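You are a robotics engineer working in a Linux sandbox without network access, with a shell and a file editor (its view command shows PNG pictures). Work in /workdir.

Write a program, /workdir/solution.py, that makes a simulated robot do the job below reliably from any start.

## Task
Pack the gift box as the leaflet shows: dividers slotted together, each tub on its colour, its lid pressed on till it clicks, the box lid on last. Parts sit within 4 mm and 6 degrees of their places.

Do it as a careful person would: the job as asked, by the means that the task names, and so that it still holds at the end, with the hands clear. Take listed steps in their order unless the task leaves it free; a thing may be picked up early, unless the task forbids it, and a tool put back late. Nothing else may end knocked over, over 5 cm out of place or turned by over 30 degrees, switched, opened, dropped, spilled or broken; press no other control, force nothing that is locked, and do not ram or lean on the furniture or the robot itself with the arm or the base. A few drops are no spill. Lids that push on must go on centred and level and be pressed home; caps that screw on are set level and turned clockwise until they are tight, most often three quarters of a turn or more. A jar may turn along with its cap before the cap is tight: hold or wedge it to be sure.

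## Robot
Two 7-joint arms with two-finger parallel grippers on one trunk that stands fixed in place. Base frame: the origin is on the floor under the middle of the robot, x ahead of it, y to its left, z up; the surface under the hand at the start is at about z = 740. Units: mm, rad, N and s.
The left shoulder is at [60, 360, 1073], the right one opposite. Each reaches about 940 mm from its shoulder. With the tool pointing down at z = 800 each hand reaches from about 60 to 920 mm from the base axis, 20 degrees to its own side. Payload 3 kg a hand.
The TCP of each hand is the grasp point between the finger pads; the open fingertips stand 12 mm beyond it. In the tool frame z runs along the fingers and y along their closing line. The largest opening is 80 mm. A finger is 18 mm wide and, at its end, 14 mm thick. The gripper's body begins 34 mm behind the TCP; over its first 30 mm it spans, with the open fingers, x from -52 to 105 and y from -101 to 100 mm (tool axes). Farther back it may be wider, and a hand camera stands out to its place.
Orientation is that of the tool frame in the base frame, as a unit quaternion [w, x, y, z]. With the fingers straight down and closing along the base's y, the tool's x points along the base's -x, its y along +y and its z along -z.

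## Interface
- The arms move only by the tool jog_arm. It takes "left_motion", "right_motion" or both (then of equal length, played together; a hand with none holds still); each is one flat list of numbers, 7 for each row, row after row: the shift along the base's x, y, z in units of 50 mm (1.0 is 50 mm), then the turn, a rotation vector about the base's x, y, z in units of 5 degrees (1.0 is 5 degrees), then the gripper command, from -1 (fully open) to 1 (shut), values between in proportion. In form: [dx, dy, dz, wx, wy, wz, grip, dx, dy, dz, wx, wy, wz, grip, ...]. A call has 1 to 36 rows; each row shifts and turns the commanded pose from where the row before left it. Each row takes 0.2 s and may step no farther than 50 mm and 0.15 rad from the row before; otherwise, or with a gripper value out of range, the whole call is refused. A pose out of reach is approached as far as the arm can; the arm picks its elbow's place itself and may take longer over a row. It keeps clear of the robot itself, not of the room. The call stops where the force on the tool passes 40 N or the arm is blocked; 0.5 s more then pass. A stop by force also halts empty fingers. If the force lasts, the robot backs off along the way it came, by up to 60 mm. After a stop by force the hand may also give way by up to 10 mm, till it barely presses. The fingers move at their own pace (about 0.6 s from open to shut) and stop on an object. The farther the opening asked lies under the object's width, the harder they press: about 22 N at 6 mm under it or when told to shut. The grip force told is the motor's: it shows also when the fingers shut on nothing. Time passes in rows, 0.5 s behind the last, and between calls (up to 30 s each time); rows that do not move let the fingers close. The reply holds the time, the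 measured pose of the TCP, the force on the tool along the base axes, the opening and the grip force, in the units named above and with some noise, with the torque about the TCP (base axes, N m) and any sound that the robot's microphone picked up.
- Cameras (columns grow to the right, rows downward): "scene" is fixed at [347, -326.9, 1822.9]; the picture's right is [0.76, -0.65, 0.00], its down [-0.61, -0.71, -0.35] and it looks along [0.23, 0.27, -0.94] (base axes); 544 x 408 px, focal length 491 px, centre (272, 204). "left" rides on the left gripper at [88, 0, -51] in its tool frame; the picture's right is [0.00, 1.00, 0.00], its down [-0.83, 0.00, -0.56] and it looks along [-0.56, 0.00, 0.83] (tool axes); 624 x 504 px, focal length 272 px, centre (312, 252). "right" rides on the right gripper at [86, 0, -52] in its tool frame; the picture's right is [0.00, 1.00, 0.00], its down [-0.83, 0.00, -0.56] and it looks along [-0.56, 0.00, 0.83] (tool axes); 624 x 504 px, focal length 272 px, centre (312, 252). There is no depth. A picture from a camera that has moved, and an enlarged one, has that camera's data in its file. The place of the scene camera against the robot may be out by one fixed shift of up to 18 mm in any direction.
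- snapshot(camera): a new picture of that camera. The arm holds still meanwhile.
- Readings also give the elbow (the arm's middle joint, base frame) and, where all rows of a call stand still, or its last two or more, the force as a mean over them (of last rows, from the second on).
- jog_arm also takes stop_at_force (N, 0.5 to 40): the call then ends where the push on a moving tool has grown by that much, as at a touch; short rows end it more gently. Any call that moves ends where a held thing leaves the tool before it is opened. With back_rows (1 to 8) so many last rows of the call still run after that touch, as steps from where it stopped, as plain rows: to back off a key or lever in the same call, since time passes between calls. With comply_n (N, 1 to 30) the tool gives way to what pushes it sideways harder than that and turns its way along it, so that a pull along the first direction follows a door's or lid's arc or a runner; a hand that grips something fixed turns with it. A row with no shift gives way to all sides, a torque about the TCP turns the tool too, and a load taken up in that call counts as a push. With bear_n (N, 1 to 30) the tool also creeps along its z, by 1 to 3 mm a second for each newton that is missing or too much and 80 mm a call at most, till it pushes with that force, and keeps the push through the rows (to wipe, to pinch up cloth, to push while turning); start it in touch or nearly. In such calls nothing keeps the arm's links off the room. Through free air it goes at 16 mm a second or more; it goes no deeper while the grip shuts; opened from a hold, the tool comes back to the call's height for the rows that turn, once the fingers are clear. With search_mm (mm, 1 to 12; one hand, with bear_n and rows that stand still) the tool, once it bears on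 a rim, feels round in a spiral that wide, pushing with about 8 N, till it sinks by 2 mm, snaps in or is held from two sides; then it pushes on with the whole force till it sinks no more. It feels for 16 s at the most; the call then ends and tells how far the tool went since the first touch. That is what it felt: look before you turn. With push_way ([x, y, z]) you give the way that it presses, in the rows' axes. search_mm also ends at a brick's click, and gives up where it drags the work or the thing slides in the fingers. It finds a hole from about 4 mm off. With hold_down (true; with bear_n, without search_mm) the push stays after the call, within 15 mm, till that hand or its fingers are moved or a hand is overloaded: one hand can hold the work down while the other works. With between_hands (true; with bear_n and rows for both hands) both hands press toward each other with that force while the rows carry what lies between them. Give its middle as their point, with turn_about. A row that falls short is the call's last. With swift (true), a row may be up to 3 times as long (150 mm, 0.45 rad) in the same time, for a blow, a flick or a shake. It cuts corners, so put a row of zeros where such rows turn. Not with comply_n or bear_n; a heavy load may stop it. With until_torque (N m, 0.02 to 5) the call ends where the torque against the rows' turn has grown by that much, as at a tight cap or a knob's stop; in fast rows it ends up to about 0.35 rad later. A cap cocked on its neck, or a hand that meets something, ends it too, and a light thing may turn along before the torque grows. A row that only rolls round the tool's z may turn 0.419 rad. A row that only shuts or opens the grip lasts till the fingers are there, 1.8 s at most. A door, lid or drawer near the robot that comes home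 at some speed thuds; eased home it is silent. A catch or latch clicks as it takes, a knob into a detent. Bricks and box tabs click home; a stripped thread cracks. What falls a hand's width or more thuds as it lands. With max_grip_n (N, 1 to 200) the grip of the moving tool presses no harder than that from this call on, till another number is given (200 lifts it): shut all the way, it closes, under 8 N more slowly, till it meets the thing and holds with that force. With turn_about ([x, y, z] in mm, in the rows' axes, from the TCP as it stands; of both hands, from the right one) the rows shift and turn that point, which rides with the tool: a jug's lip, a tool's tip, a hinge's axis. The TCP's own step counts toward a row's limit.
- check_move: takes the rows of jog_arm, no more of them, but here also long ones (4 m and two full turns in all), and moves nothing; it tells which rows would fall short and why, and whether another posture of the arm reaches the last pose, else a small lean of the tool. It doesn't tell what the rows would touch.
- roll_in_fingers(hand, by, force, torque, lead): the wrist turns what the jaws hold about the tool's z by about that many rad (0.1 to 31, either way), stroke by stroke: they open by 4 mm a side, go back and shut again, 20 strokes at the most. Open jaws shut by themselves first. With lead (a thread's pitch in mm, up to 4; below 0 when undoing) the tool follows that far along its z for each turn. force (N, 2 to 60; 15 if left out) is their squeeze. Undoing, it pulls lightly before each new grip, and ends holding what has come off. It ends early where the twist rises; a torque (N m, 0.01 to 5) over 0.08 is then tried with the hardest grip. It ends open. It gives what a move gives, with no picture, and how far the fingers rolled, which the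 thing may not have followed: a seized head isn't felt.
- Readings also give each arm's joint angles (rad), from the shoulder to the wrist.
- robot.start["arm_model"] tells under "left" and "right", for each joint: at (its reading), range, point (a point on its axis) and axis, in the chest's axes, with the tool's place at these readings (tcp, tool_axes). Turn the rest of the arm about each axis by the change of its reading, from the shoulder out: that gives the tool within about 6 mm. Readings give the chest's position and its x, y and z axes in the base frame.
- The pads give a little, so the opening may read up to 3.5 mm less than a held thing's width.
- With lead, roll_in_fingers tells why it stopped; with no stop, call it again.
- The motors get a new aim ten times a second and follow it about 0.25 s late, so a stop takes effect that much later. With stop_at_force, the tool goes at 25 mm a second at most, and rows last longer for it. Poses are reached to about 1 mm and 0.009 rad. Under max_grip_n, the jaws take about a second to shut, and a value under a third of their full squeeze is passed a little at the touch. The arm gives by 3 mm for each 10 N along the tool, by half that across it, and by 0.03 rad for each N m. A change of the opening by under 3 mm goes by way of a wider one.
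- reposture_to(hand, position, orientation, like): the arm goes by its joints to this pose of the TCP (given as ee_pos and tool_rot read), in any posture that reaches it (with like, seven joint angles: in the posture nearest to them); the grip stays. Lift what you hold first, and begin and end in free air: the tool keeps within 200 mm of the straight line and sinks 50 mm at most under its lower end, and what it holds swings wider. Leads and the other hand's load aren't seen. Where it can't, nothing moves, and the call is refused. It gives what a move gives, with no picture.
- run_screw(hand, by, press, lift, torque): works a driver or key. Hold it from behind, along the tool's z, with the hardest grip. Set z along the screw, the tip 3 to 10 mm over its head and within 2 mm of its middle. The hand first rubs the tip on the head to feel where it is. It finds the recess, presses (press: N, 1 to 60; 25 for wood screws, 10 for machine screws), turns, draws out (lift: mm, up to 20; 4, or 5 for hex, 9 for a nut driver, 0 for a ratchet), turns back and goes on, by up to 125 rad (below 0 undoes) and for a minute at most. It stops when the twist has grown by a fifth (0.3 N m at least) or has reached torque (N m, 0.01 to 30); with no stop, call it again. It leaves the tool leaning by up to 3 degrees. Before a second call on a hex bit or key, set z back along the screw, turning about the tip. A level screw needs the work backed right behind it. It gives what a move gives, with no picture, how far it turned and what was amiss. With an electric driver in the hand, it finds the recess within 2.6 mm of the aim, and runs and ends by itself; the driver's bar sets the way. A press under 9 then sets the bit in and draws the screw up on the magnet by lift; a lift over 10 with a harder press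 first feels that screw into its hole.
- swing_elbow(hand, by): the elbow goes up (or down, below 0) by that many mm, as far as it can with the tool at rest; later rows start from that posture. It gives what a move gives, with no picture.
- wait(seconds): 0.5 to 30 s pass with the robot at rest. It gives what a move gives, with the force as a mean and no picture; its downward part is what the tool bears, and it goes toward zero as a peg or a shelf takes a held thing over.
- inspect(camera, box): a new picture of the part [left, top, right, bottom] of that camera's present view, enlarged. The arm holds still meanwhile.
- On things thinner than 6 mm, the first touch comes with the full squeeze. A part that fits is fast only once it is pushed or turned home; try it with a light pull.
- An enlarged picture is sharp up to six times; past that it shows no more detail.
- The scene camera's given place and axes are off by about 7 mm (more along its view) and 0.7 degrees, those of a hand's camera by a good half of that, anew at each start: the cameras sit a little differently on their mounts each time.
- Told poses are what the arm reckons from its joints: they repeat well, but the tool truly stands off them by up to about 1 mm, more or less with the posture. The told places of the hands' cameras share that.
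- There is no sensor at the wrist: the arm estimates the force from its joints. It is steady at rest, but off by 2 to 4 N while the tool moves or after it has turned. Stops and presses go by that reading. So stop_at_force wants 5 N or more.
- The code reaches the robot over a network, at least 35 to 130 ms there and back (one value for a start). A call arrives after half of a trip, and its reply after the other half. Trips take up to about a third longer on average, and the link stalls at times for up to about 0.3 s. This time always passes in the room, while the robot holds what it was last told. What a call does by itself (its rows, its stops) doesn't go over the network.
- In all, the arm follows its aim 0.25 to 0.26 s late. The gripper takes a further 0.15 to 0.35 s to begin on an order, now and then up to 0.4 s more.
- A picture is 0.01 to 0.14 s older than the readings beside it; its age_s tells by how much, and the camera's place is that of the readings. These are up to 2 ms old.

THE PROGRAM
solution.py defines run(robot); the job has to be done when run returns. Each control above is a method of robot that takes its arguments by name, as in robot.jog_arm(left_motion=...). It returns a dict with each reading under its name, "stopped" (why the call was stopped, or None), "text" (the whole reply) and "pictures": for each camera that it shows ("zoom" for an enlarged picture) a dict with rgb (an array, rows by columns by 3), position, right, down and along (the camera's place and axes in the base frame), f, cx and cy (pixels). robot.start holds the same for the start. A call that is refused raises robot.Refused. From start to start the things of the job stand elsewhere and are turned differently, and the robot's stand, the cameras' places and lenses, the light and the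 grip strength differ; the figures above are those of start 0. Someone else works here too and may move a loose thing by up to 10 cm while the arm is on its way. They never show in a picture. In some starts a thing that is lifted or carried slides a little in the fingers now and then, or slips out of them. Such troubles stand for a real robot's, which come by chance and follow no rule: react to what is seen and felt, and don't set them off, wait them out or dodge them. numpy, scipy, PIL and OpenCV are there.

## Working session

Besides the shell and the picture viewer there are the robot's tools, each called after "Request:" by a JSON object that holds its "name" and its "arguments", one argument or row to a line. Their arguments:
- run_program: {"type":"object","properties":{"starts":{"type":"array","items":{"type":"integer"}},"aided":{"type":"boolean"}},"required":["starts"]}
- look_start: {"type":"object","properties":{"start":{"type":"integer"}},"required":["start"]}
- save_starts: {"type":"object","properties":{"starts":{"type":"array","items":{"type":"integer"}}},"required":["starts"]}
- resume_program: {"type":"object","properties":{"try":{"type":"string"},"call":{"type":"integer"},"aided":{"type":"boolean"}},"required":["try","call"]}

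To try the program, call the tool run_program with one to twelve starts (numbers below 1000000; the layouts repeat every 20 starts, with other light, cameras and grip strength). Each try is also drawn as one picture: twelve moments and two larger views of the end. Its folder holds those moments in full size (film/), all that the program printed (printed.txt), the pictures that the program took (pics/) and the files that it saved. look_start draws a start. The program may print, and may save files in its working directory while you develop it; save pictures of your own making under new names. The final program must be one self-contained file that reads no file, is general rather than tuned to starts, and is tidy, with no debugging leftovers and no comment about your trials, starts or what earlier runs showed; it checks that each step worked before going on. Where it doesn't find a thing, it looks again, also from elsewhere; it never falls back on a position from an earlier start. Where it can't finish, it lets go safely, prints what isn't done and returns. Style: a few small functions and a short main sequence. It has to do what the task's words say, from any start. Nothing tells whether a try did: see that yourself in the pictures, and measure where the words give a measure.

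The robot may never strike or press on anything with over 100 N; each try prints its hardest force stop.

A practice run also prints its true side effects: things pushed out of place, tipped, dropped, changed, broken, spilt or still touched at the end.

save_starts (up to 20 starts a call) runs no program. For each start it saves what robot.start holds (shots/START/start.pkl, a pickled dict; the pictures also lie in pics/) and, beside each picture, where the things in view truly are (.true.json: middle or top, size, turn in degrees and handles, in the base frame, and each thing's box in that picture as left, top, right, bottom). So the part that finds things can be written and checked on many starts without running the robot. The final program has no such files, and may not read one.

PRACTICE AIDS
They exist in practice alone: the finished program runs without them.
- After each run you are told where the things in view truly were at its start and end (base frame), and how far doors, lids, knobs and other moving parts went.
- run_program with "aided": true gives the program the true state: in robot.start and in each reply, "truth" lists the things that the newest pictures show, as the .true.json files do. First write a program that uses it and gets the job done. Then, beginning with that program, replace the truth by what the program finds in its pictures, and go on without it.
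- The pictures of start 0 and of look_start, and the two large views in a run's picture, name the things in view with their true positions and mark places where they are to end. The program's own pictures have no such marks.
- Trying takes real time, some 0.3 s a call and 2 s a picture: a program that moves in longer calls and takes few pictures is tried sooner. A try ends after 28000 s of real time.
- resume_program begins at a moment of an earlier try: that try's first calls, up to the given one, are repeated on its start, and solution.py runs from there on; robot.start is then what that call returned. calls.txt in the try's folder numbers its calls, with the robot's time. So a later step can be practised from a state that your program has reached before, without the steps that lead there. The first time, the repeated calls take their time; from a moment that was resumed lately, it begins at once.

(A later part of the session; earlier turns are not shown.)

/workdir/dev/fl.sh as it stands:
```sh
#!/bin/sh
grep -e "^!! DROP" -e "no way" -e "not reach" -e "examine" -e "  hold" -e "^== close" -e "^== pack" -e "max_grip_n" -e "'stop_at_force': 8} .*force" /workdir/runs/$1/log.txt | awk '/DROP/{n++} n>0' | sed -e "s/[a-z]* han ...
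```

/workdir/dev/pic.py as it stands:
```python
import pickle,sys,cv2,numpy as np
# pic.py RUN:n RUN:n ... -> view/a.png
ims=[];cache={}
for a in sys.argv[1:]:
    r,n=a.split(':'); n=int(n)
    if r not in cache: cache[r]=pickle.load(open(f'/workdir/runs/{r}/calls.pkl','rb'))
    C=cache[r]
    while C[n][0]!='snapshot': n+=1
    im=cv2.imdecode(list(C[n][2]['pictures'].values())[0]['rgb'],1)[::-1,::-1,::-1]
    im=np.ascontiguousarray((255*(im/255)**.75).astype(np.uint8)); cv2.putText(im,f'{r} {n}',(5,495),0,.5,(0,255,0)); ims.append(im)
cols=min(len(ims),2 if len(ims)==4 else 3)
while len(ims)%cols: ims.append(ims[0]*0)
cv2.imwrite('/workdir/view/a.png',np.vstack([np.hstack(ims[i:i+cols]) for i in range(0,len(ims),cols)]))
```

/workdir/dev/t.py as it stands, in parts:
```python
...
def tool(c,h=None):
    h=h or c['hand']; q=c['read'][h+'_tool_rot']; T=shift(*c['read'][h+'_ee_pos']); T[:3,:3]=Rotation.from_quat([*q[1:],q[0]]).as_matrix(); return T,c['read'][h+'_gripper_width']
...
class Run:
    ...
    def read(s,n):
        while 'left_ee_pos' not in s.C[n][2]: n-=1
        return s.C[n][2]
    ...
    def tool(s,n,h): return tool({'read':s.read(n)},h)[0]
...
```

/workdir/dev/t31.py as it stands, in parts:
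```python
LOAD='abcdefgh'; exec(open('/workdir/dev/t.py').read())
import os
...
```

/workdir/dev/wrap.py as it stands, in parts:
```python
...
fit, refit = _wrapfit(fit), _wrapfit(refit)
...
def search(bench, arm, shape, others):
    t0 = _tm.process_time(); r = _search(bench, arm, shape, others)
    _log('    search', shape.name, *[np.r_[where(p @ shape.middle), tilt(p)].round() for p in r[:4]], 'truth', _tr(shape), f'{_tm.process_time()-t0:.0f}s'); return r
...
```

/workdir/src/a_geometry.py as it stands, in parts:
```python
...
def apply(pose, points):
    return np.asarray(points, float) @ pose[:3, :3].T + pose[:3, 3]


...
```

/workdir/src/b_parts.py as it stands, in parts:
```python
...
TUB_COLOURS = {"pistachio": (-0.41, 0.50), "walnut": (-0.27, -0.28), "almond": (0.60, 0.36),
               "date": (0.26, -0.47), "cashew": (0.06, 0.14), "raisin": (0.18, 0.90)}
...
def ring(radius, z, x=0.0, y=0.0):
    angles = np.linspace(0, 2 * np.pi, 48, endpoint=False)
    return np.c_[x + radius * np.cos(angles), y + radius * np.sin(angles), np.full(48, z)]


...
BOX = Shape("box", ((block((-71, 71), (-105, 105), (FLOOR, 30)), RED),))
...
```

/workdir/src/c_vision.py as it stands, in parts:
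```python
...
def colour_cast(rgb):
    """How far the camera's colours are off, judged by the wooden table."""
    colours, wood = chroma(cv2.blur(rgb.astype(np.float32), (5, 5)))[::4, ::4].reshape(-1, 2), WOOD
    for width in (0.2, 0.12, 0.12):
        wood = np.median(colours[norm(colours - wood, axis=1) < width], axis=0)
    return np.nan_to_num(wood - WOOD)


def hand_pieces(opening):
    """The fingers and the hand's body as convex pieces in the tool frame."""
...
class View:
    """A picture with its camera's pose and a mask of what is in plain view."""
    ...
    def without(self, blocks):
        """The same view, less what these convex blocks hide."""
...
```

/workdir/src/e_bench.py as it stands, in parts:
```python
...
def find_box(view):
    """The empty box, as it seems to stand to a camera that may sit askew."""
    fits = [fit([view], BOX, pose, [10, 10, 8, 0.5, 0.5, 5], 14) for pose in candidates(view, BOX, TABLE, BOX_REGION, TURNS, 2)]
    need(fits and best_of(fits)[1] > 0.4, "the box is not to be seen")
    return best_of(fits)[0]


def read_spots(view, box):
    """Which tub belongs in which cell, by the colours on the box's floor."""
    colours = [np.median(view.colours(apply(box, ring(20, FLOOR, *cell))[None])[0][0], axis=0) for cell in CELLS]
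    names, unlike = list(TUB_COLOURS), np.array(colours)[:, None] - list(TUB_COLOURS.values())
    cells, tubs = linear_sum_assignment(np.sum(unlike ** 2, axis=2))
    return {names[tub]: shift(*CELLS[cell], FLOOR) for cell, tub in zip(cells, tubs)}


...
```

```bash
cd /workdir; grep -v -e snapshot -e "settle x1" -e "find " -e reposture runs/034_start5/log.txt | sed -e "s/[a-z]* hand): the force on the tool changed by as.*/STOP/" -e "s/{'stop_at_force': /f/" -e "s/{'max_grip_n': 200}//" -e 's/  */ /g' -e 's/\[ /[/g' -e 's/ ttilt 0//' -e 's/ [0-9.]*s$//' -e 's/F \[[^]]*\]//' -e 's/ divider//' | sed -n 17,110p | cut -c1-140
```

```text
 fit find_box box m=0.63 at [627.3 -20.8 735.7] h=-0.3 tilt=0.2 moved [3.3 1.2 -4.3] err [-0.7 -0.8 -4.3] dyaw -0.3
 fit find_box box m=0.75 at [626.8 -18.9 736.6] h=-0.1 tilt=0.3 moved [0.8 -8.9 -3.4] err [-1.2 1. -3.4] dyaw -0.1
 fit calibrate box m=0.84 at [626.6 -19.1 738.1] h=-0.0 tilt=0.8 moved [-0.3 -0.2 1.5] err [-1.4 0.7 -1.9] dyaw -0.0
 fit find_box box m=0.79 at [627.9 -17.9 735.4] h=-0.0 tilt=0.1 moved [-0.1 2.1 -4.6] err [-0.1 2.1 -4.6] dyaw -0.0
 fit find_box box m=0.38 at [627.3 12.5 738. ] h=-0.0 tilt=0.2 moved [-0.7 4.5 -2. ] err [-0.7 32.5 -2. ] dyaw -0.0
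 fit calibrate box m=0.81 at [627.2 -17.9 738.4] h=-0.1 tilt=0.7 moved [-0.8 -0. 3. ] err [-0.9 1.9 -1.6] dyaw -0.1
 mount 4.81 -1.13 -1.15 -0.62 -0.681 0.395 box [629. -18.7 740. ] -0.71 err [1. 1.3 0. ] dyaw -0.7
== pack_divider long call 21
 fit sight long m=0.92 at [758.7 267.8 747.7] h=-86.9 tilt=1.3 moved [-0.1 2.4 0. ] err [0. 0.8 -0.4] dyaw -0.9
 pick long [759. 267.8 747.6] yaw -87 lean 0.0
 settle x2 [-0.26 0.02 0.25 -0.16 -0. 0.04] goal [755.2 337.7 792.6]
 #28 t=59.2 left [755.4, 337.7, 771.8]  w 19.7 f8} 
 #29 t=60.7 left [755.4, 337.8, 771.8]  w 1.9 
 fit as_held long m=0.48 at [610. -19.3 839.2] h=-90.2 tilt=1.8 moved [0.4 0.1 -2.6] err [-0. 0.3 -1.8] dyaw -0.2 ttilt 1
 fit fitted box m=0.63 at [628.6 -19.2 739.5] h=-0.7 tilt=0.0 moved [-0.3 -0.5 -0.5] err [0.6 0.8 -0.5] dyaw -0.7
 #36 t=80.7 left [629.3, 50.5, 767.7]  w 1.9 f7} STOP
== confirm call 40
 fit fitted box m=0.72 at [628.7 -19. 739.1] h=-1.5 tilt=0.0 moved [0.1 0.2 -0.4] err [0.7 1. -0.9] dyaw -0.5
 fit confirm long m=0.63 at [628.8 -19.2 742.8] h=-91.5 tilt=0.2 moved [0.2 0.1 -0.3] err [0.8 1.7 -1.2] dyaw -0.5
== pack_divider short call 44
 fit sight short m=0.92 at [726.8 266.3 748.2] h=-87.9 tilt=1.0 moved [-0.4 0.1 0. ] err [1. 1.3 0.2] dyaw -0.9
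 pick short [727. 266.3 748.2] yaw -88 lean 0.0
 #51 t=106.7 left [725.5, 301.7, 771.7]  w 20.6 f8} 
 #52 t=108.2 left [725.9, 302.6, 771.6]  w 1.9 
 fit as_held short m=0.56 at [630. -73.2 839.4] h=-1.4 tilt=0.4 moved [2.2 0.5 -0.8] err [1. 0.7 -0.6] dyaw 0.6
 fit fitted box m=0.70 at [628.9 -18.5 739.1] h=-1.4 tilt=0.0 moved [0.2 0.5 -0. ] err [0.9 1.5 -0.9] dyaw -0.4
 settle x2 [0.25 0.82 -0. -0.11 0. 0.05] goal [592. -51.8 798.1]
 #60 t=129.2 left [592.3, -53.0, 791.7]  w 1.9 f7} STOP
 fit as_held short m=0.58 at [629.7 -72.1 840.5] h=-1.2 tilt=0.4 moved [2.4 0.4 -0.5] err [0.7 0.9 -0.5] dyaw -0.2 ttilt 1
 fit fitted box m=0.68 at [629.3 -18.5 739.2] h=-1.3 tilt=0.0 moved [0.4 0. 0.1] err [1.3 1.5 -0.8] dyaw -0.3
 #67 t=140.4 left [594.2, -51.8, 790.7]  w 1.9 f7} STOP
 fit as_held short m=0.53 at [630. -72.1 838.6] h=-1.0 tilt=1.0 moved [1.9 0.4 -3.1] err [0.3 0.8 -0.4] dyaw 0.0 ttilt 2
 fit fitted box m=0.64 at [629.1 -18.5 739.2] h=-1.4 tilt=0.0 moved [-0.2 -0. -0. ] err [1.1 1.5 -0.8] dyaw -0.4
 settle x2 [0.19 0.23 0.27 -0.11 0.12 -0.26] goal [590.8 -51.8 798.2]
 #75 t=154.0 left [590.9, -51.9, 771.0]  w 1.9 f7} STOP
== confirm call 79
 fit fitted box m=0.62 at [629.4 -17.1 739.2] h=-1.9 tilt=0.0 moved [0.3 1.5 0. ] err [0.4 1.9 -0.8] dyaw -0.9
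 fit confirm short m=0.62 at [628.3 -51. 742.3] h=-2.0 tilt=0.6 moved [-0.1 0.3 -0.9] err [1.1 2. -1.7] dyaw -1.0
== pack_divider short call 83
 fit sight short m=0.85 at [694.9 264.2 748.1] h=-89.0 tilt=1.2 moved [1. 0.5 0. ] err [1.2 0.2 0.1] dyaw -1.0
 pick short [695.2 264.2 748.1] yaw -89 lean 0.0
 #90 t=180.0 left [693.7, 300.5, 770.9]  w 19.5 f8} 
 #91 t=181.6 left [693.7, 300.6, 770.9]  w 1.9 
 fit as_held short m=0.57 at [631.7 -2.9 842.7] h=-1.7 tilt=2.1 moved [1.6 0.5 0.7] err [1.2 0.1 0.7] dyaw 0.3
 fit fitted box m=0.59 at [628.9 -17.2 739.1] h=-2.0 tilt=0.0 moved [-0.6 -0.2 -0.1] err [-0.1 1.8 -0.9] dyaw -1.0
 #98 t=200.8 left [594.3, 18.9, 786.7]  w 1.9 f7} STOP
 fit as_held short m=0.56 at [630.8 -3.5 841.8] h=-1.7 tilt=1.3 moved [1.6 0.5 0.5] err [1.1 0.5 0.8] dyaw 0.3
 fit fitted box m=0.57 at [629.1 -17. 739.3] h=-2.0 tilt=0.0 moved [0.2 0.3 0.2] err [0.1 2. -0.7] dyaw -1.0
 #105 t=212.3 left [595.8, 18.7, 789.1]  w 1.9 f7} STOP
 fit as_held short m=0.60 at [630.8 -2.7 844. ] h=-1.8 tilt=1.9 moved [1.9 0.3 2.4] err [1.2 0.3 1. ] dyaw 0.2 ttilt 1
 fit fitted box m=0.58 at [629.3 -17.1 739.2] h=-2.0 tilt=0.0 moved [0.2 -0.2 -0.1] err [0.3 1.9 -0.8] dyaw -1.0
 #112 t=224.0 left [591.1, 18.8, 788.4]  w 1.9 f7} STOP
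 fit as_held short m=0.59 at [630.3 -2.5 841. ] h=-1.8 tilt=0.1 moved [0.8 0.1 -0.2] err [2.3 0.5 1. ] dyaw 0.2 ttilt 3
 fit fitted box m=0.59 at [628.7 -16.8 739.2] h=-1.9 tilt=0.0 moved [-0.6 0.3 -0. ] err [-0.3 2.2 -0.8] dyaw -0.9
 #119 t=235.1 left [592.0, 18.1, 787.7]  w 1.9 f7} STOP
 fit as_held short m=0.60 at [629.6 -2.2 840.8] h=-1.8 tilt=0.1 moved [0.4 0.2 -0.3] err [1.6 0.8 0.8] dyaw 0.2 ttilt 3
 fit fitted box m=0.58 at [628.6 -16.6 739.1] h=-2.0 tilt=0.0 moved [-0.1 0.2 -0. ] err [-0.4 1.4 -0.9] dyaw -1.0
 #126 t=246.1 left [594.1, 18.3, 788.0]  w 1.9 f7} STOP
 fit as_held short m=0.57 at [629.2 -2. 841.4] h=-1.8 tilt=0.3 moved [0.2 0.3 -0.1] err [1.3 1. 1.4] dyaw 0.2 ttilt 3
 fit fitted box m=0.63 at [628.7 -16.5 739. ] h=-2.0 tilt=0.0 moved [0.1 0.1 -0.1] err [-0.3 1.5 -1. ] dyaw -1.0
 #133 t=256.2 left [589.1, 18.5, 794.1]  w 1.9 f7} STOP
 #135 t=258.5 left [589.1, 18.9, 794.4]  w 1.9 
 #138 t=272.9 left [695.3, 303.0, 777.6]  w 1.9 f7} 
 #139 t=274.3 left [695.4, 302.3, 772.2]  w 1.9 f7} STOP
 fit fitted box m=0.71 at [627.8 -17.9 738.9] h=-1.9 tilt=0.0 moved [-0.9 -1.4 -0.1] err [-1.2 0.1 -1.1] dyaw -0.9
 fit sight short m=0.92 at [696.5 266.3 748.1] h=-90.5 tilt=1.1 moved [0.8 0.8 0. ] err [0.7 1.3 0.1] dyaw -0.5
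 pick short [696.7 266.3 748.1] yaw -90 lean 0.0
 #155 t=307.0 left [697.1, 302.4, 771.6]  w 20.2 f8} 
 #156 t=308.5 left [697.1, 302.4, 771.6]  w 1.9 
 fit as_held short m=0.51 at [630.6 -3.2 841.2] h=-1.9 tilt=0.6 moved [2.5 0.5 0.5] err [0.8 0.8 0.2] dyaw 0.1 ttilt 1
 fit fitted box m=0.54 at [628.7 -16.4 739.2] h=-2.0 tilt=0.0 moved [0.9 1.5 0.3] err [-0.3 1.6 -0.8] dyaw -1.0
 #163 t=328.1 left [594.2, 18.7, 788.5]  w 1.9 f7} STOP
 fit as_held short m=0.53 at [633.2 -2.2 843. ] h=-1.7 tilt=0.1 moved [2.9 0.5 1.5] err [1.2 0.8 1. ] dyaw 0.3 ttilt 2
 fit fitted box m=0.56 at [628.7 -16. 739.2] h=-2.2 tilt=0.0 moved [-0. 0.4 0.1] err [-0.3 2. -0.8] dyaw -1.2
 #170 t=339.6 left [595.6, 19.1, 788.6]  w 1.9 f7} STOP
 fit as_held short m=0.55 at [631.5 -1.4 842.6] h=-1.9 tilt=1.4 moved [2.9 0.3 2. ] err [1.8 0.6 0.6] dyaw 0.1 ttilt 2
 fit fitted box m=0.57 at [628.6 -16. 739.1] h=-2.2 tilt=0.0 moved [-0.1 -0. -0.1] err [-0.4 2. -0.9] dyaw -1.2
 #177 t=350.6 left [588.7, 18.8, 788.6]  w 1.9 f7} STOP
 fit as_held short m=0.59 at [629.8 -2. 840.7] h=-2.4 tilt=0.3 moved [0.6 0.2 0.2] err [1.8 1.1 1.7] dyaw 0.6 ttilt 3
 fit fitted box m=0.60 at [627.2 -15.5 739.1] h=-1.9 tilt=0.0 moved [-1.4 0.4 0. ] err [0.2 1.5 -0.9] dyaw -0.9
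 #184 t=361.7 left [589.4, 20.1, 788.7]  w 1.9 f7} STOP
 fit as_held short m=0.55 at [628.8 -1.8 841. ] h=-1.9 tilt=0.6 moved [0.8 0. 0.4] err [1.9 0.3 1. ] dyaw 0.1 ttilt 3
 fit fitted box m=0.58 at [627.1 -15.6 739.2] h=-1.9 tilt=0.0 moved [-0.1 -0.1 0.1] err [0.1 1.4 -0.8] dyaw -0.9
 #191 t=373.2 left [591.3, 19.8, 789.3]  w 1.9 f7} STOP
 fit as_held short m=0.58 at [627.6 -1.2 841.6] h=-1.8 tilt=1.0 moved [-0. 0.3 0.5] err [1.8 0.7 1.6] dyaw 0.2 ttilt 3
 fit fitted box m=0.60 at [627.3 -15.5 739. ] h=-1.9 tilt=0.0 moved [0.2 0.1 -0.2] err [0.3 1.5 -1. ] dyaw -0.9
 #198 t=384.3 left [587.5, 19.1, 795.0]  w 1.9 f7} STOP
 #200 t=386.6 left [587.4, 19.1, 795.0]  w 1.9 
 #203 t=401.3 left [697.0, 305.9, 778.5]  w 1.9 f7} 
 #204 t=402.7 left [697.3, 305.8, 773.1]  w 1.9 f7} STOP
 fit fitted box m=0.69 at [626.7 -16.5 738.9] h=-1.8 tilt=0.0 moved [-0.6 -1. -0.1] err [-0.3 0.5 -1.1] dyaw -0.8
 fit sight short m=0.91 at [697.2 269. 748.3] h=-91.6 tilt=0.6 moved [-0.1 0.2 0. ] err [1.3 1. 0.3] dyaw -0.6
 pick short [697.3 269. 748.3] yaw -92 lean 0.0
 #220 t=435.3 left [698.2, 304.7, 772.0]  w 20.2 f8} 
```

```bash
cd /workdir && grep -v -e snapshot -e "settle x1" -e "find " -e reposture runs/034_start5/log.txt | sed -e "s/[a-z]* hand): the force on the tool changed by as.*/STOP/" -e "s/{'stop_at_force': /f/" -e "s/{'max_grip_n': 200}//" -e 's/  */ /g' -e 's/\[ /[/g' -e 's/ ttilt 0//' -e 's/ [0-9.]*s$//' -e 's/F \[[^]]*\]//' -e 's/ divider//' > view/l5.txt; grep -e "fit calibrate" -e mount view/l5.txt | cut -c1-140; sed -n 111,122p view/l5.txt | cut -c1-140; python - <<'E'
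import pickle,cv2,numpy as np
C=pickle.load(open('/workdir/runs/034_start5/calls.pkl','rb'))
ims=[]
for n in (94,101):
    while C[n][0]!='snapshot': n+=1
    im=cv2.imdecode(list(C[n][2]['pictures'].values())[0]['rgb'],1)[::-1,::-1,::-1]
    im=(255*(im/255)**.7).astype(np.uint8)[140:360,220:400]
    ims.append(cv2.resize(im,None,fx=4,fy=4,interpolation=cv2.INTER_CUBIC))
cv2.imwrite('/workdir/view/a.png',np.hstack(ims))
E
```

```text
 fit calibrate box m=0.80 at [628.9 -16.1 744.5] h=0.1 tilt=0.7 moved [0. -0.1 0.5] err [0.8 3.7 4.5] dyaw 0.1
 fit calibrate box m=0.80 at [626.3 -16.6 744.3] h=0.1 tilt=0.8 moved [-0. 0.3 0.9] err [-1.7 3.2 4.3] dyaw 0.1
 fit calibrate box m=0.82 at [625. -17.6 744.1] h=-0.1 tilt=0.7 moved [-0.2 0.3 0.5] err [-3. 2.3 4.1] dyaw -0.1
 mount -1.18 -1.04 3.48 0.423 -0.432 0.034 box [628.2 -19.1 740. ] -0.24 err [0.2 0.9 0. ] dyaw -0.2
 fit calibrate box m=0.86 at [628.5 -20.7 737.8] h=0.0 tilt=0.6 moved [0. -0.2 0.6] err [0.6 -0.8 -2.2] dyaw 0.0
 fit calibrate box m=0.84 at [626.6 -19.1 738.1] h=-0.0 tilt=0.8 moved [-0.3 -0.2 1.5] err [-1.4 0.7 -1.9] dyaw -0.0
 fit calibrate box m=0.81 at [627.2 -17.9 738.4] h=-0.1 tilt=0.7 moved [-0.8 -0. 3. ] err [-0.9 1.9 -1.6] dyaw -0.1
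 mount 4.81 -1.13 -1.15 -0.62 -0.681 0.395 box [629. -18.7 740. ] -0.71 err [1. 1.3 0. ] dyaw -0.7
 #221 t=436.9 left [698.3, 304.8, 772.0]  w 1.9 
 fit as_held short m=0.57 at [629.3 -2.5 840.7] h=-1.8 tilt=1.0 moved [1.8 0.4 -0.6] err [1.5 0.5 0.7] dyaw 0.2
 fit fitted box m=0.63 at [627.3 -16.4 738.6] h=-1.8 tilt=0.0 moved [0.7 0.1 -0.3] err [0.3 0.6 -1.4] dyaw -0.8
 #228 t=458.5 left [592.8, 18.3, 768.1]  w 1.9 f7} STOP
== confirm call 232
 fit fitted box m=0.57 at [627.1 -14.7 739. ] h=-2.3 tilt=0.0 moved [-0.3 1.8 0.4] err [-0.9 2.3 -1. ] dyaw -0.3
 fit confirm short m=0.65 at [628.6 19.8 742. ] h=-2.0 tilt=0.1 moved [0.2 0.3 -1.1] err [-0.4 1.8 -2. ] dyaw -0.0
== pack_tub call 236
 fit sight pistachio tub m=0.80 at [610.1 403.8 739.8] h=-45.0 tilt=0.0 moved [-3.1 -0.5 -0.2] err [0.1 1.8 -0.3]
 fit sight pistachio tub m=0.81 at [610.4 403.9 739.7] h=-45.0 tilt=0.0 moved [0.2 0.3 -0.1] err [0.4 1.9 -0.4]
 pick pistachio tub [610.4 403.9 739.7] yaw -45 lean 0.0
 #246 t=487.8 left [611.1, 403.8, 779.9]  w 69.7 f8} 
```

View /workdir/view/a.png

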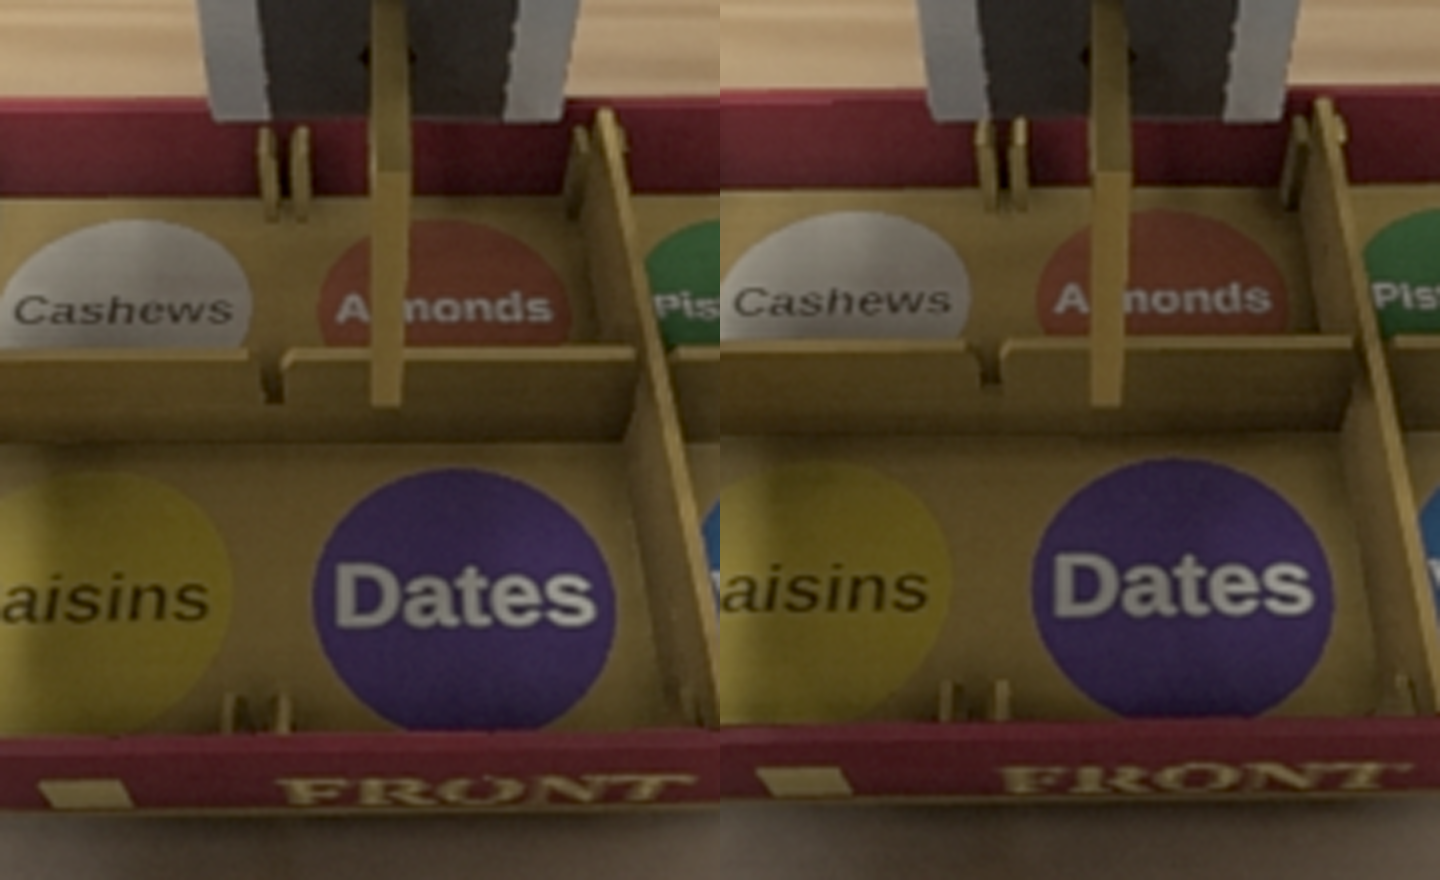

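```bash
cd /workdir && grep -v -e "fit fitted" -e "fit sight" view/l5.txt | awk '/== pack_tub/{n++} n>=2' | head -100 | cut -c1-150
```

```text
== pack_tub call 258
 pick walnut tub [493.6 419.3 739.8] yaw -45 lean 0.0
 #265 t=525.5 left [493.7, 419.4, 779.4]  w 69.9 f8} 
 #266 t=527.5 left [493.6, 419.2, 779.4]  w 50.6 
 fit as_held walnut tub m=0.35 at [594. -81.6 798.5] h=-47.0 tilt=0.3 moved [1.9 0.5 -2. ] err [0.9 0.4 -2.6] ttilt 1
!! SETBACK the walnut tub is not seen in the hand
 #270 t=539.6 left [592.5, -80.7, 840.2]  w 50.6 
 #273 t=556.3 left [494.1, 419.5, 788.8]  w 50.6 f7} 
 #274 t=557.9 left [494.1, 419.4, 779.7]  w 50.6 f7} STOP
 pick walnut tub [495.3 420.9 739.8] yaw -45 lean 0.0
 #288 t=581.5 left [495.2, 420.4, 779.2]  w 69.9 f8} 
 #289 t=583.0 left [495.3, 420.5, 779.3]  w 50.8 
 fit as_held walnut tub m=0.50 at [591.9 -82.9 800. ] h=-47.3 tilt=0.3 moved [1.6 0.8 -1.3] err [0.8 0.2 -2.1]
 settle x2 [0.06 -0.65 0.69 -0.19 -0.13 0.15] goal [591.3 -81.3 815.8]
 #295 t=600.5 left [591.2, -81.1, 783.5]  w 50.8 f7} STOP
== confirm call 299
 fit confirm walnut tub m=0.81 at [592.8 -80.2 742.7] h=-47.1 tilt=0.4 moved [-1.1 0.7 -0.2] err [0.8 2. -1.4]
== pack_tub call 301
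 pick almond tub [507.4 332. 743.7] yaw -45 lean 0.0
 #307 t=619.1 left [506.2, 332.7, 783.7]  w 69.5 f8} 
 #308 t=620.7 left [506.3, 332.7, 783.8]  w 50.2 
 #309 t=622.7 left [506.5, 332.2, 845.3]  w 0.0 jog_arm ft hand): the held thing left the tool; the comman
!! SETBACK the left hand was stopped: stopped in row 6 (left hand): the held thing left the tool; the commanded pose is now the measured one
 #310 t=623.9 left [506.5, 332.2, 845.2]  w 0.0 
 search almond tub [514. 339. 763. 6.] [517. 329. 771. 45.] [657. -8. 772. 14.] [516. 339. 784. 3.] truth [([512.0, 335.0, 765.0], 0)]
 examine almond tub [512.7 335.7 760.8] tilt 178 m=0.57 truth [([512.0, 335.0, 765.0], 0)]
 hold other 180 lean 2 yaw -44 open 70 room 9.0
 pick almond tub [512.2 336.3 781.7] yaw -114 lean 180.0
 #333 t=677.9 left [512.8, 335.6, 779.0]  w 69.9 f8} 
 #334 t=679.4 left [512.9, 335.7, 779.1]  w 50.6 
 #341 t=700.5 right [561.9, -56.1, 928.7]  w 80.0 f8} 
 #342 t=702.5 right [561.5, -56.2, 928.2]  w 50.8 
 fit as_held almond tub m=0.45 at [662.9 -16.3 796.2] h=42.6 tilt=1.2 moved [2.9 -0.1 -4.9] err [2.1 3.1 0.1] ttilt 178
 #352 t=726.7 right [658.3, -18.6, 789.4]  w 50.8 f7} STOP
== confirm call 356
 fit confirm almond tub m=0.34 at [660.8 -17.5 745.3] h=43.2 tilt=0.7 moved [-0.8 -0.3 2.2] err [2.1 1.4 1.2] ttilt 180
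!! SETBACK the almond tub is not seen in its place
 fit confirm almond tub m=0.34 at [660.3 -17.4 745.6] h=43.2 tilt=0.9 moved [-1.5 0.5 2. ] err [1.1 1.9 1.5] ttilt 180
!! SETBACK the almond tub is not seen in its place
 fit confirm almond tub m=0.40 at [659.7 -18.2 745.7] h=43.2 tilt=0.8 moved [-2.4 0.3 2. ] err [0.9 1. 1.6] ttilt 180
== pack_tub call 370
 pick date tub [603.5 252.2 743.9] yaw -45 lean 0.0
 #377 t=776.1 left [603.8, 252.3, 783.5]  w 69.9 f8} 
 #378 t=777.6 left [603.6, 251.9, 784.0]  w 50.2 
 fit as_held date tub m=0.62 at [595. -13.8 799.6] h=-46.5 tilt=0.2 moved [1.1 1.2 -2.4] err [1. 1.2 -1.5] ttilt 1
 #383 t=788.8 left [593.2, -14.5, 784.6]  w 50.4 f7} STOP
== confirm call 387
 fit confirm date tub m=0.80 at [595.1 -13.5 743.2] h=-47.2 tilt=0.0 moved [0.5 0.5 0.1] err [1.1 2.5 -0.9]
== pack_tub call 389
 pick cashew tub [523.5 252.5 743.8] yaw -45 lean 0.0
 #395 t=806.5 left [523.7, 252.2, 782.6]  w 69.9 f8} 
 #396 t=808.7 left [523.7, 252.2, 782.7]  w 50.6 
 #397 t=811.3 left [523.0, 252.4, 845.4]  w 0.0 jog_arm ft hand): the held thing left the tool; the comman
!! SETBACK the left hand was stopped: stopped in row 6 (left hand): the held thing left the tool; the commanded pose is now the measured one
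 #398 t=812.5 left [523.0, 252.5, 845.3]  w 0.0 
 search cashew tub [502. 226. 770. 7.] [663. 51. 745. 5.] [613. -164. 790. 43.] [660. 55. 756. 21.] truth [([501.0, 223.0, 770.0], 12)]
 examine cashew tub [501.7 224.8 767.5] tilt 12 m=0.55 truth [([501.0, 223.0, 770.0], 12)]
 hold usual lean 12 yaw -45 open 70 room 9.0
 pick cashew tub [497.2 224.1 747.1] yaw -45 lean 0.0
 #420 t=866.0 left [505.7, 224.9, 785.9]  w 69.5 f8} 
 #421 t=867.5 left [505.7, 224.9, 786.0]  w 50.6 
 fit as_held cashew tub m=0.43 at [664.7 49.3 801.1] h=-46.9 tilt=0.7 moved [1.6 0.8 -0.2] err [1.5 -0.6 -2. ] ttilt 1
 #426 t=882.0 left [663.9, 52.6, 782.1]  w 50.6 f7} STOP
== confirm call 430
 fit confirm cashew tub m=0.81 at [664.1 55.7 743.7] h=-47.4 tilt=0.7 moved [-2.5 1.8 0.6] err [0.3 2.7 -0.4]
 pick cashew tub [664.2 55.7 743.7] yaw -47 lean 0.0
 #434 t=892.6 left [663.8, 56.0, 782.5]  w 70.3 f8} 
 #435 t=894.1 left [663.8, 56.0, 782.6]  w 50.6 
 fit as_held cashew tub m=0.39 at [666.5 51. 800.2] h=-47.6 tilt=1.1 moved [3.2 0.6 -0.6] err [1.2 0.3 -1.9]
 settle x2 [0.38 0.08 -0.68 -0.23 0.11 0.18] goal [662.6 54. 815.3]
 #441 t=906.6 left [663.2, 53.5, 783.2]  w 50.6 f7} 
 fit confirm cashew tub m=0.82 at [664.5 55.3 743.9] h=-47.3 tilt=0.9 moved [-2.1 1.7 0.8] err [0.7 3.1 -0.2]
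== pack_tub call 447
 pick raisin tub [490.6 73.8 739.9] yaw -45 lean 0.0
 #454 t=926.5 left [490.7, 74.3, 778.6]  w 69.9 f8} 
 #455 t=928.1 left [490.7, 74.4, 778.6]  w 50.6 
 fit as_held raisin tub m=0.44 at [603.1 49.6 797.6] h=-47.6 tilt=2.4 moved [8.3 0.4 -3.2] err [4.5 -3.7 -4.5]
 #460 t=940.8 left [591.7, 57.8, 783.5]  w 50.6 f7} 
== confirm call 464
 fit confirm raisin tub m=0.68 at [593.1 59.1 742.5] h=-47.3 tilt=0.2 moved [-5.9 0.5 -0.6] err [1.1 2.1 -1.6]
 pick raisin tub [593.1 59.1 742.5] yaw -47 lean 0.0
 #468 t=952.0 left [594.0, 59.3, 782.2]  w 70.3 f8} 
 #469 t=953.5 left [593.8, 58.9, 782.5]  w 50.6 
 fit as_held raisin tub m=0.45 at [602.2 48.6 798.1] h=-47.3 tilt=2.7 moved [7.2 0.2 -3.1] err [4.5 -4.7 -4. ]
 #474 t=964.8 left [592.7, 58.0, 783.2]  w 50.6 f7} STOP
 fit confirm raisin tub m=0.74 at [592.9 60.3 743.7] h=-47.1 tilt=0.8 moved [-6.8 1.7 0.4] err [0.8 1.6 -0.4]
 pick raisin tub [592.8 60.5 743.7] yaw -47 lean 0.0
 #482 t=976.0 left [593.2, 60.7, 783.2]  w 70.3 f8} 
 #483 t=978.2 left [593.2, 60.7, 783.3]  w 50.6 
 #484 t=980.3 left [593.5, 60.8, 844.9]  w 0.0 jog_arm ft hand): the held thing left the tool; the comman
!! SETBACK the left hand was stopped: stopped in row 6 (left hand): the held thing left the tool; the commanded pose is now the measured one
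 #485 t=981.5 left [593.5, 60.8, 844.9]  w 0.0 
 fit confirm raisin tub m=0.74 at [598.3 60.6 743.5] h=-47.1 tilt=0.1 moved [-3.4 5.8 0.1] err [1.3 2.7 -0.6]
 pick raisin tub [598.3 60.6 743.5] yaw -47 lean 0.0
 #493 t=997.2 left [597.3, 59.8, 782.3]  w 69.5 f8} 
 #494 t=999.2 left [597.2, 60.3, 782.1]  w 50.6 
 fit as_held raisin tub m=0.51 at [598.4 53.5 801.7] h=-46.9 tilt=0.7 moved [1.5 0.7 0.2] err [1.2 -0.3 -1.4]
 #499 t=1010.8 left [595.7, 54.2, 782.4]  w 50.6 f7} STOP
 fit confirm raisin tub m=0.75 at [597.2 55.9 742.2] h=-47.1 tilt=0.2 moved [-0.5 1.3 -1.1] err [1.3 1.9 -1.9]
== close_tub pistachio call 505
```

```bash
cd /workdir && grep -B4 "examine almond" runs/034_start5/log.txt | cut -c1-60; python dev/pic.py 034_start5:324 034_start5:326 034_start5:328 034_start5:268 034_start5:457 034_start5:495
```

```text
    search almond tub [514. 339. 763.   6.] [517. 329. 771. 
  #325 snapshot {'camera': 'left'}
  #327 snapshot {'camera': 'left'}
  #329 snapshot {'camera': 'left'}
    examine almond tub [512.7 335.7 760.8] tilt 178 m=0.57 t
```

View /workdir/view/a.png

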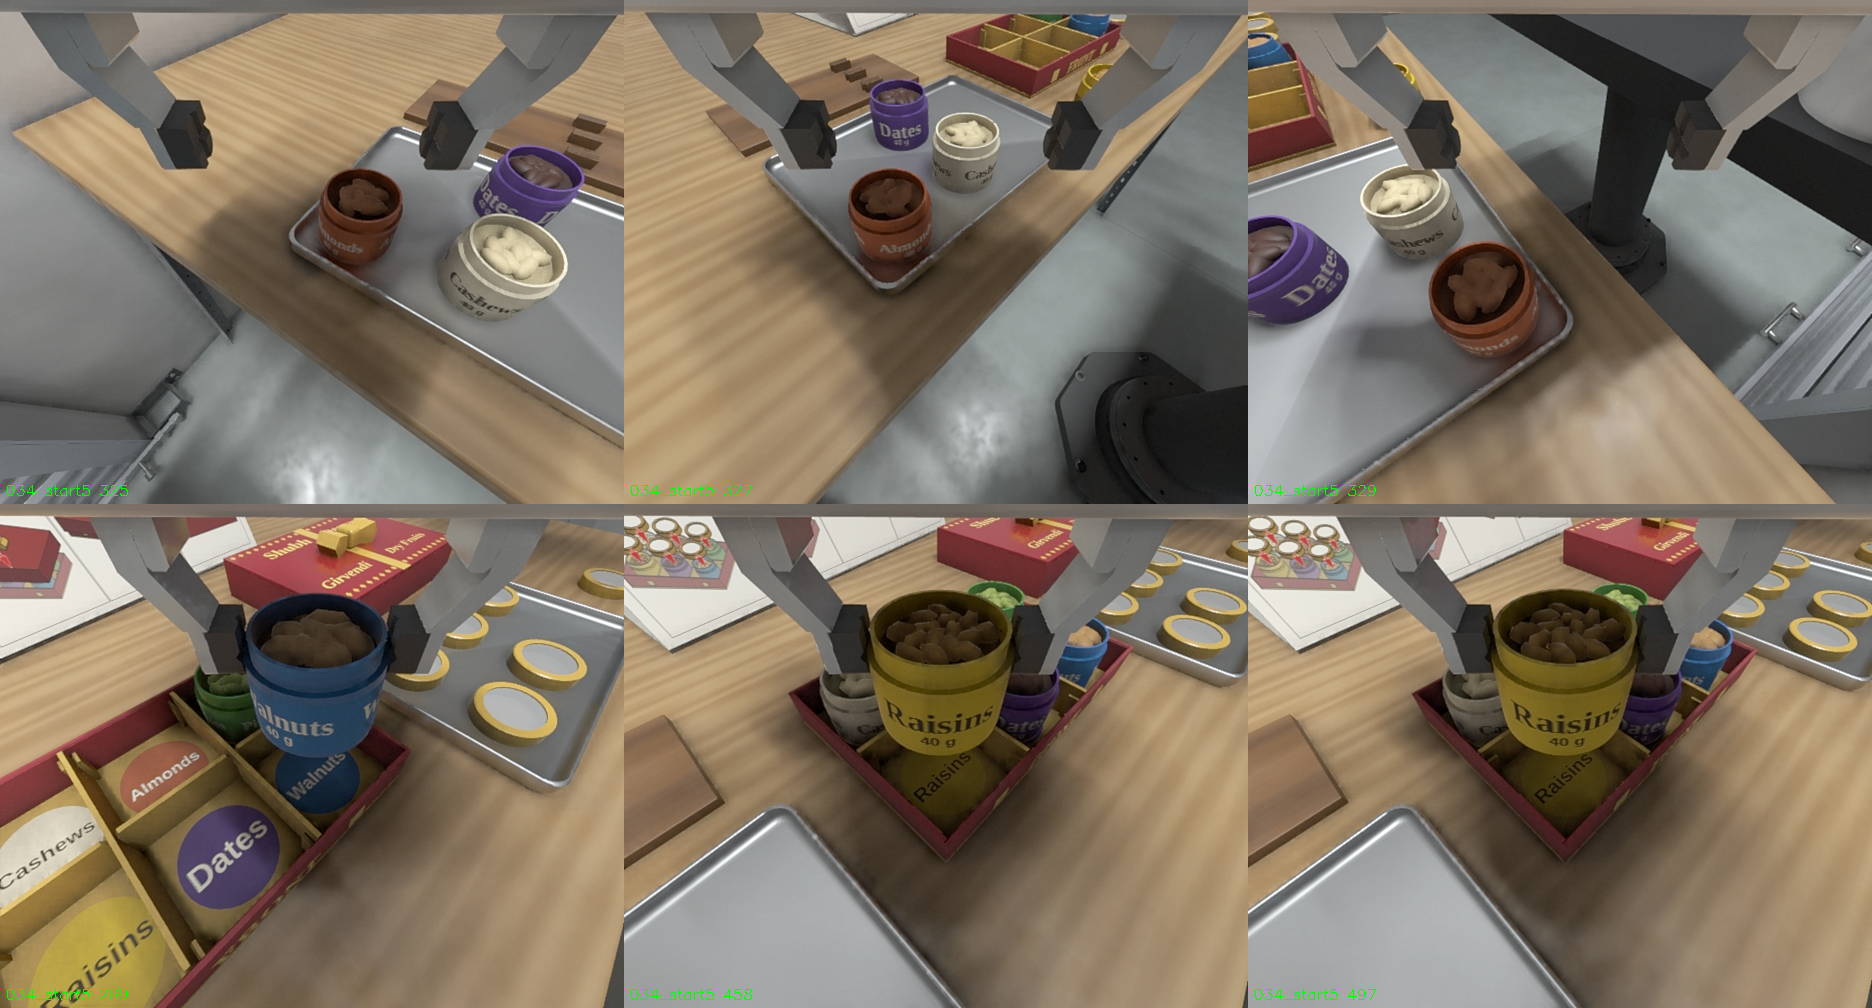

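```bash
cd /workdir && cat dev/t.py | head -30; python - <<'E'
import glob,re,numpy as np
np.set_printoptions(precision=2,suppress=True,linewidth=200)
R={0:[],1:[]}; seen=set()
for f in sorted(glob.glob('/workdir/runs/0[1-3]*/log.txt')):
    s=f.split('start')[1].split('/')[0]
    ms=[l for l in open(f) if l.startswith('    mount')]
    if len(ms)<2: continue
    for k in (0,1):
        v=[float(x) for x in ms[k].split()[1:7]]; m=re.search(r'\] (\S+)',ms[k]); R[k].append(v+[float(m[1]),int(s),int(f.split('/')[-2][:3])])
for k in R:
    a=np.array(R[k]); print(k,len(a),'mean',a[:,:6].mean(0),'std',a[:,:6].std(0)); print(np.corrcoef(a[:,:6].T)[np.triu_indices(6,1)])
a,b=np.array(R[0]),np.array(R[1]); d=a[:,6]-b[:,6]; print('heading right-left',d.mean(),d.std(),np.abs(d).max())
for s in (5,3,7): print(b[b[:,7]==s])
E
```

```text
import glob,pickle,sys,time
exec(''.join(open(f).read() for f in sorted(glob.glob('/workdir/src/*.py')) if f.split('/')[-1][0] in LOAD))
np.set_printoptions(precision=2,suppress=True,linewidth=170)
def draw(view,items,out=None,sc=1.5):
    im=cv2.resize((255*(view.rgb[...,::-1]/255)**.7*(0.6+0.4*view.clear[...,None])).astype(np.uint8),None,fx=sc,fy=sc,interpolation=cv2.INTER_CUBIC)
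    for shape,pose in items:
        for pc in shape.pieces:
            p,n=outline(view,pose,pc[0])
            for u in view.project(apply(pose,p)):
                if np.abs(u).max()<5000: cv2.circle(im,tuple(int(x) for x in ((u+.5)*sc-.5)*16),12,(0,255,0),-1,cv2.LINE_AA,4)
    return np.ascontiguousarray(im[::-1,::-1])
def save(ims,cols,out='a'):
    ims=list(ims)
    while len(ims)%cols: ims.append(ims[0]*0)
    cv2.imwrite(f'/workdir/view/{out}.png',np.vstack([np.hstack(ims[i:i+cols]) for i in range(0,len(ims),cols)]))
def truth(c,name):
    return [t for t in c['truth'] if t['name']==name]
def tool(c,h=None):
    h=h or c['hand']; q=c['read'][h+'_tool_rot']; T=shift(*c['read'][h+'_ee_pos']); T[:3,:3]=Rotation.from_quat([*q[1:],q[0]]).as_matrix(); return T,c['read'][h+'_gripper_width']
def mkview(c,m,cast):
    v=View(c,m,cast); T,w=tool(c)
    return v.without([apply(T,f) for f in hand_pieces(w)])
def tshape(t):
    n=t['name']
    if n.endswith(' tub'): return TUBS[n.split()[0]],shift(*t['centre'][:2],t['foot_top_z'][0])
    if n=='tub lid': return LID,shift(*t['centre'][:2],t['foot_top_z'][0])
    sh={'gift box':BOX,'gift box lid':BOX_LID,'long divider':LONG,'short divider':SHORT}.get(n)
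    return sh,shift(*t['centre'][:2],t['foot_top_z'][0])@turn(z=t['yaw']+(90 if 'box' in n else 0))
def crop(v,sh,p,sc=3,R=85,items=None):
    im=draw(v,items or [(sh,p)],sc=sc); u=v.project(apply(p,[0,0,sh.size[2]/2])); x,y=(624-u[0])*sc,(504-u[1])*scTraceback (most recent call last):
  File "<stdin>", line 9, in <module>
ValueError: could not convert string to float: '[-3.7'
```

```bash
cd /workdir && cat > dev/c1.py <<'E'
LOAD='abcde'
exec(open('/workdir/dev/t.py').read())
out=[];seen=set()
for d in sorted(glob.glob('/workdir/runs/0[123]*_start*'),reverse=True):
    s=int(d.split('start')[1]); r=int(d.split('/')[-1][:3])
    if r<17 or s in seen: continue
    try: C=pickle.load(open(d+'/calls.pkl','rb'))
    except Exception: continue
    if len(C)<22: continue
    idx=[i for i in range(24) if i<len(C) and C[i][0]=='snapshot']
    cams=[C[i][1]['camera'] for i in idx][:7]
    if cams!=['left']+['right']*3+['left']*3: print('skip',d,cams); continue
    seen.add(s); rec=dict(run=d.split('/')[-1],start=s,arms={})
    def dec(p): return {**p,'rgb':cv2.imdecode(p['rgb'],1)}
    cells=None
    for name,ii in (('right',idx[1:4]),('left',idx[4:7])):
        cast=colour_cast(dec(C[0][2]['pictures'][name])['rgb']); S=[]
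        for i in ii:
            rep=C[i-1][2]; T,w=tool(dict(read=rep),name); p=C[i][2]['pictures'][name]
            v=View(dec(p),np.eye(4),cast).without([apply(T,f) for f in hand_pieces(w)])
            pose=find_box(v); cells=cells or read_spots(v,pose)
            spots=[(apply(cell,ring(27,0)),TUB_COLOURS[n]) for n,cell in cells.items()]
            pose,m=fit([v],replace(BOX,pieces=(*BOX.pieces,*spots)),pose,[10,10,8,1,1,5],6)
            S.append(dict(pic=p,tool=T,w=w,pose=pose,m=m,cast=cast))
        rec['arms'][name]=S
    t=[t for t in C[idx[3]][2].get('truth') or [] if t['name']=='gift box']
    rec['truth']=t and (t[0]['centre'],t[0]['yaw']); out.append(rec)
pickle.dump(out,open('/workdir/dev/cal.pkl','wb')); print(len(out),[ (r['start'],bool(r['truth'])) for r in out])
E
python dev/c1.py; python - <<'E'
import pickle,cv2,numpy as np
R=pickle.load(open('/workdir/dev/cal.pkl','rb'))
rows=[]
for r in (R[0],R[5],R[11]):
  ims=[]
  for k in (0,2):
    im=cv2.imdecode(r['arms']['left'][k]['pic']['rgb'],1)[::-1,::-1,::-1]; im=(255*(im/255)**.6).astype(np.uint8)
    ims+=[cv2.resize(im[80:190,x:x+90],None,fx=4,fy=4,interpolation=cv2.INTER_CUBIC) for x in (135,400)]
  rows.append(np.hstack(ims))
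cv2.imwrite('/workdir/view/a.png',np.vstack(rows))
E
```

```text
52 [(8, True), (6, True), (5, True), (4, True), (2, True), (1, True), (51, False), (50, False), (49, False), (48, False), (47, False), (46, False), (45, False), (44, False), (43, False), (42, False), (41, False), (40, False), (7, True), (3, True), (18, True), (15, True), (12, True), (0, True), (19, True), (11, True), (10, True), (9, True), (17, True), (16, True), (14, True), (13, True), (39, False), (38, False), (37, False), (36, False), (35, False), (34, False), (33, False), (32, False), (31, False), (30, False), (29, False), (28, False), (27, True), (26, True), (25, True), (24, True), (23, True), (22, True), (21, True), (20, True)]
```

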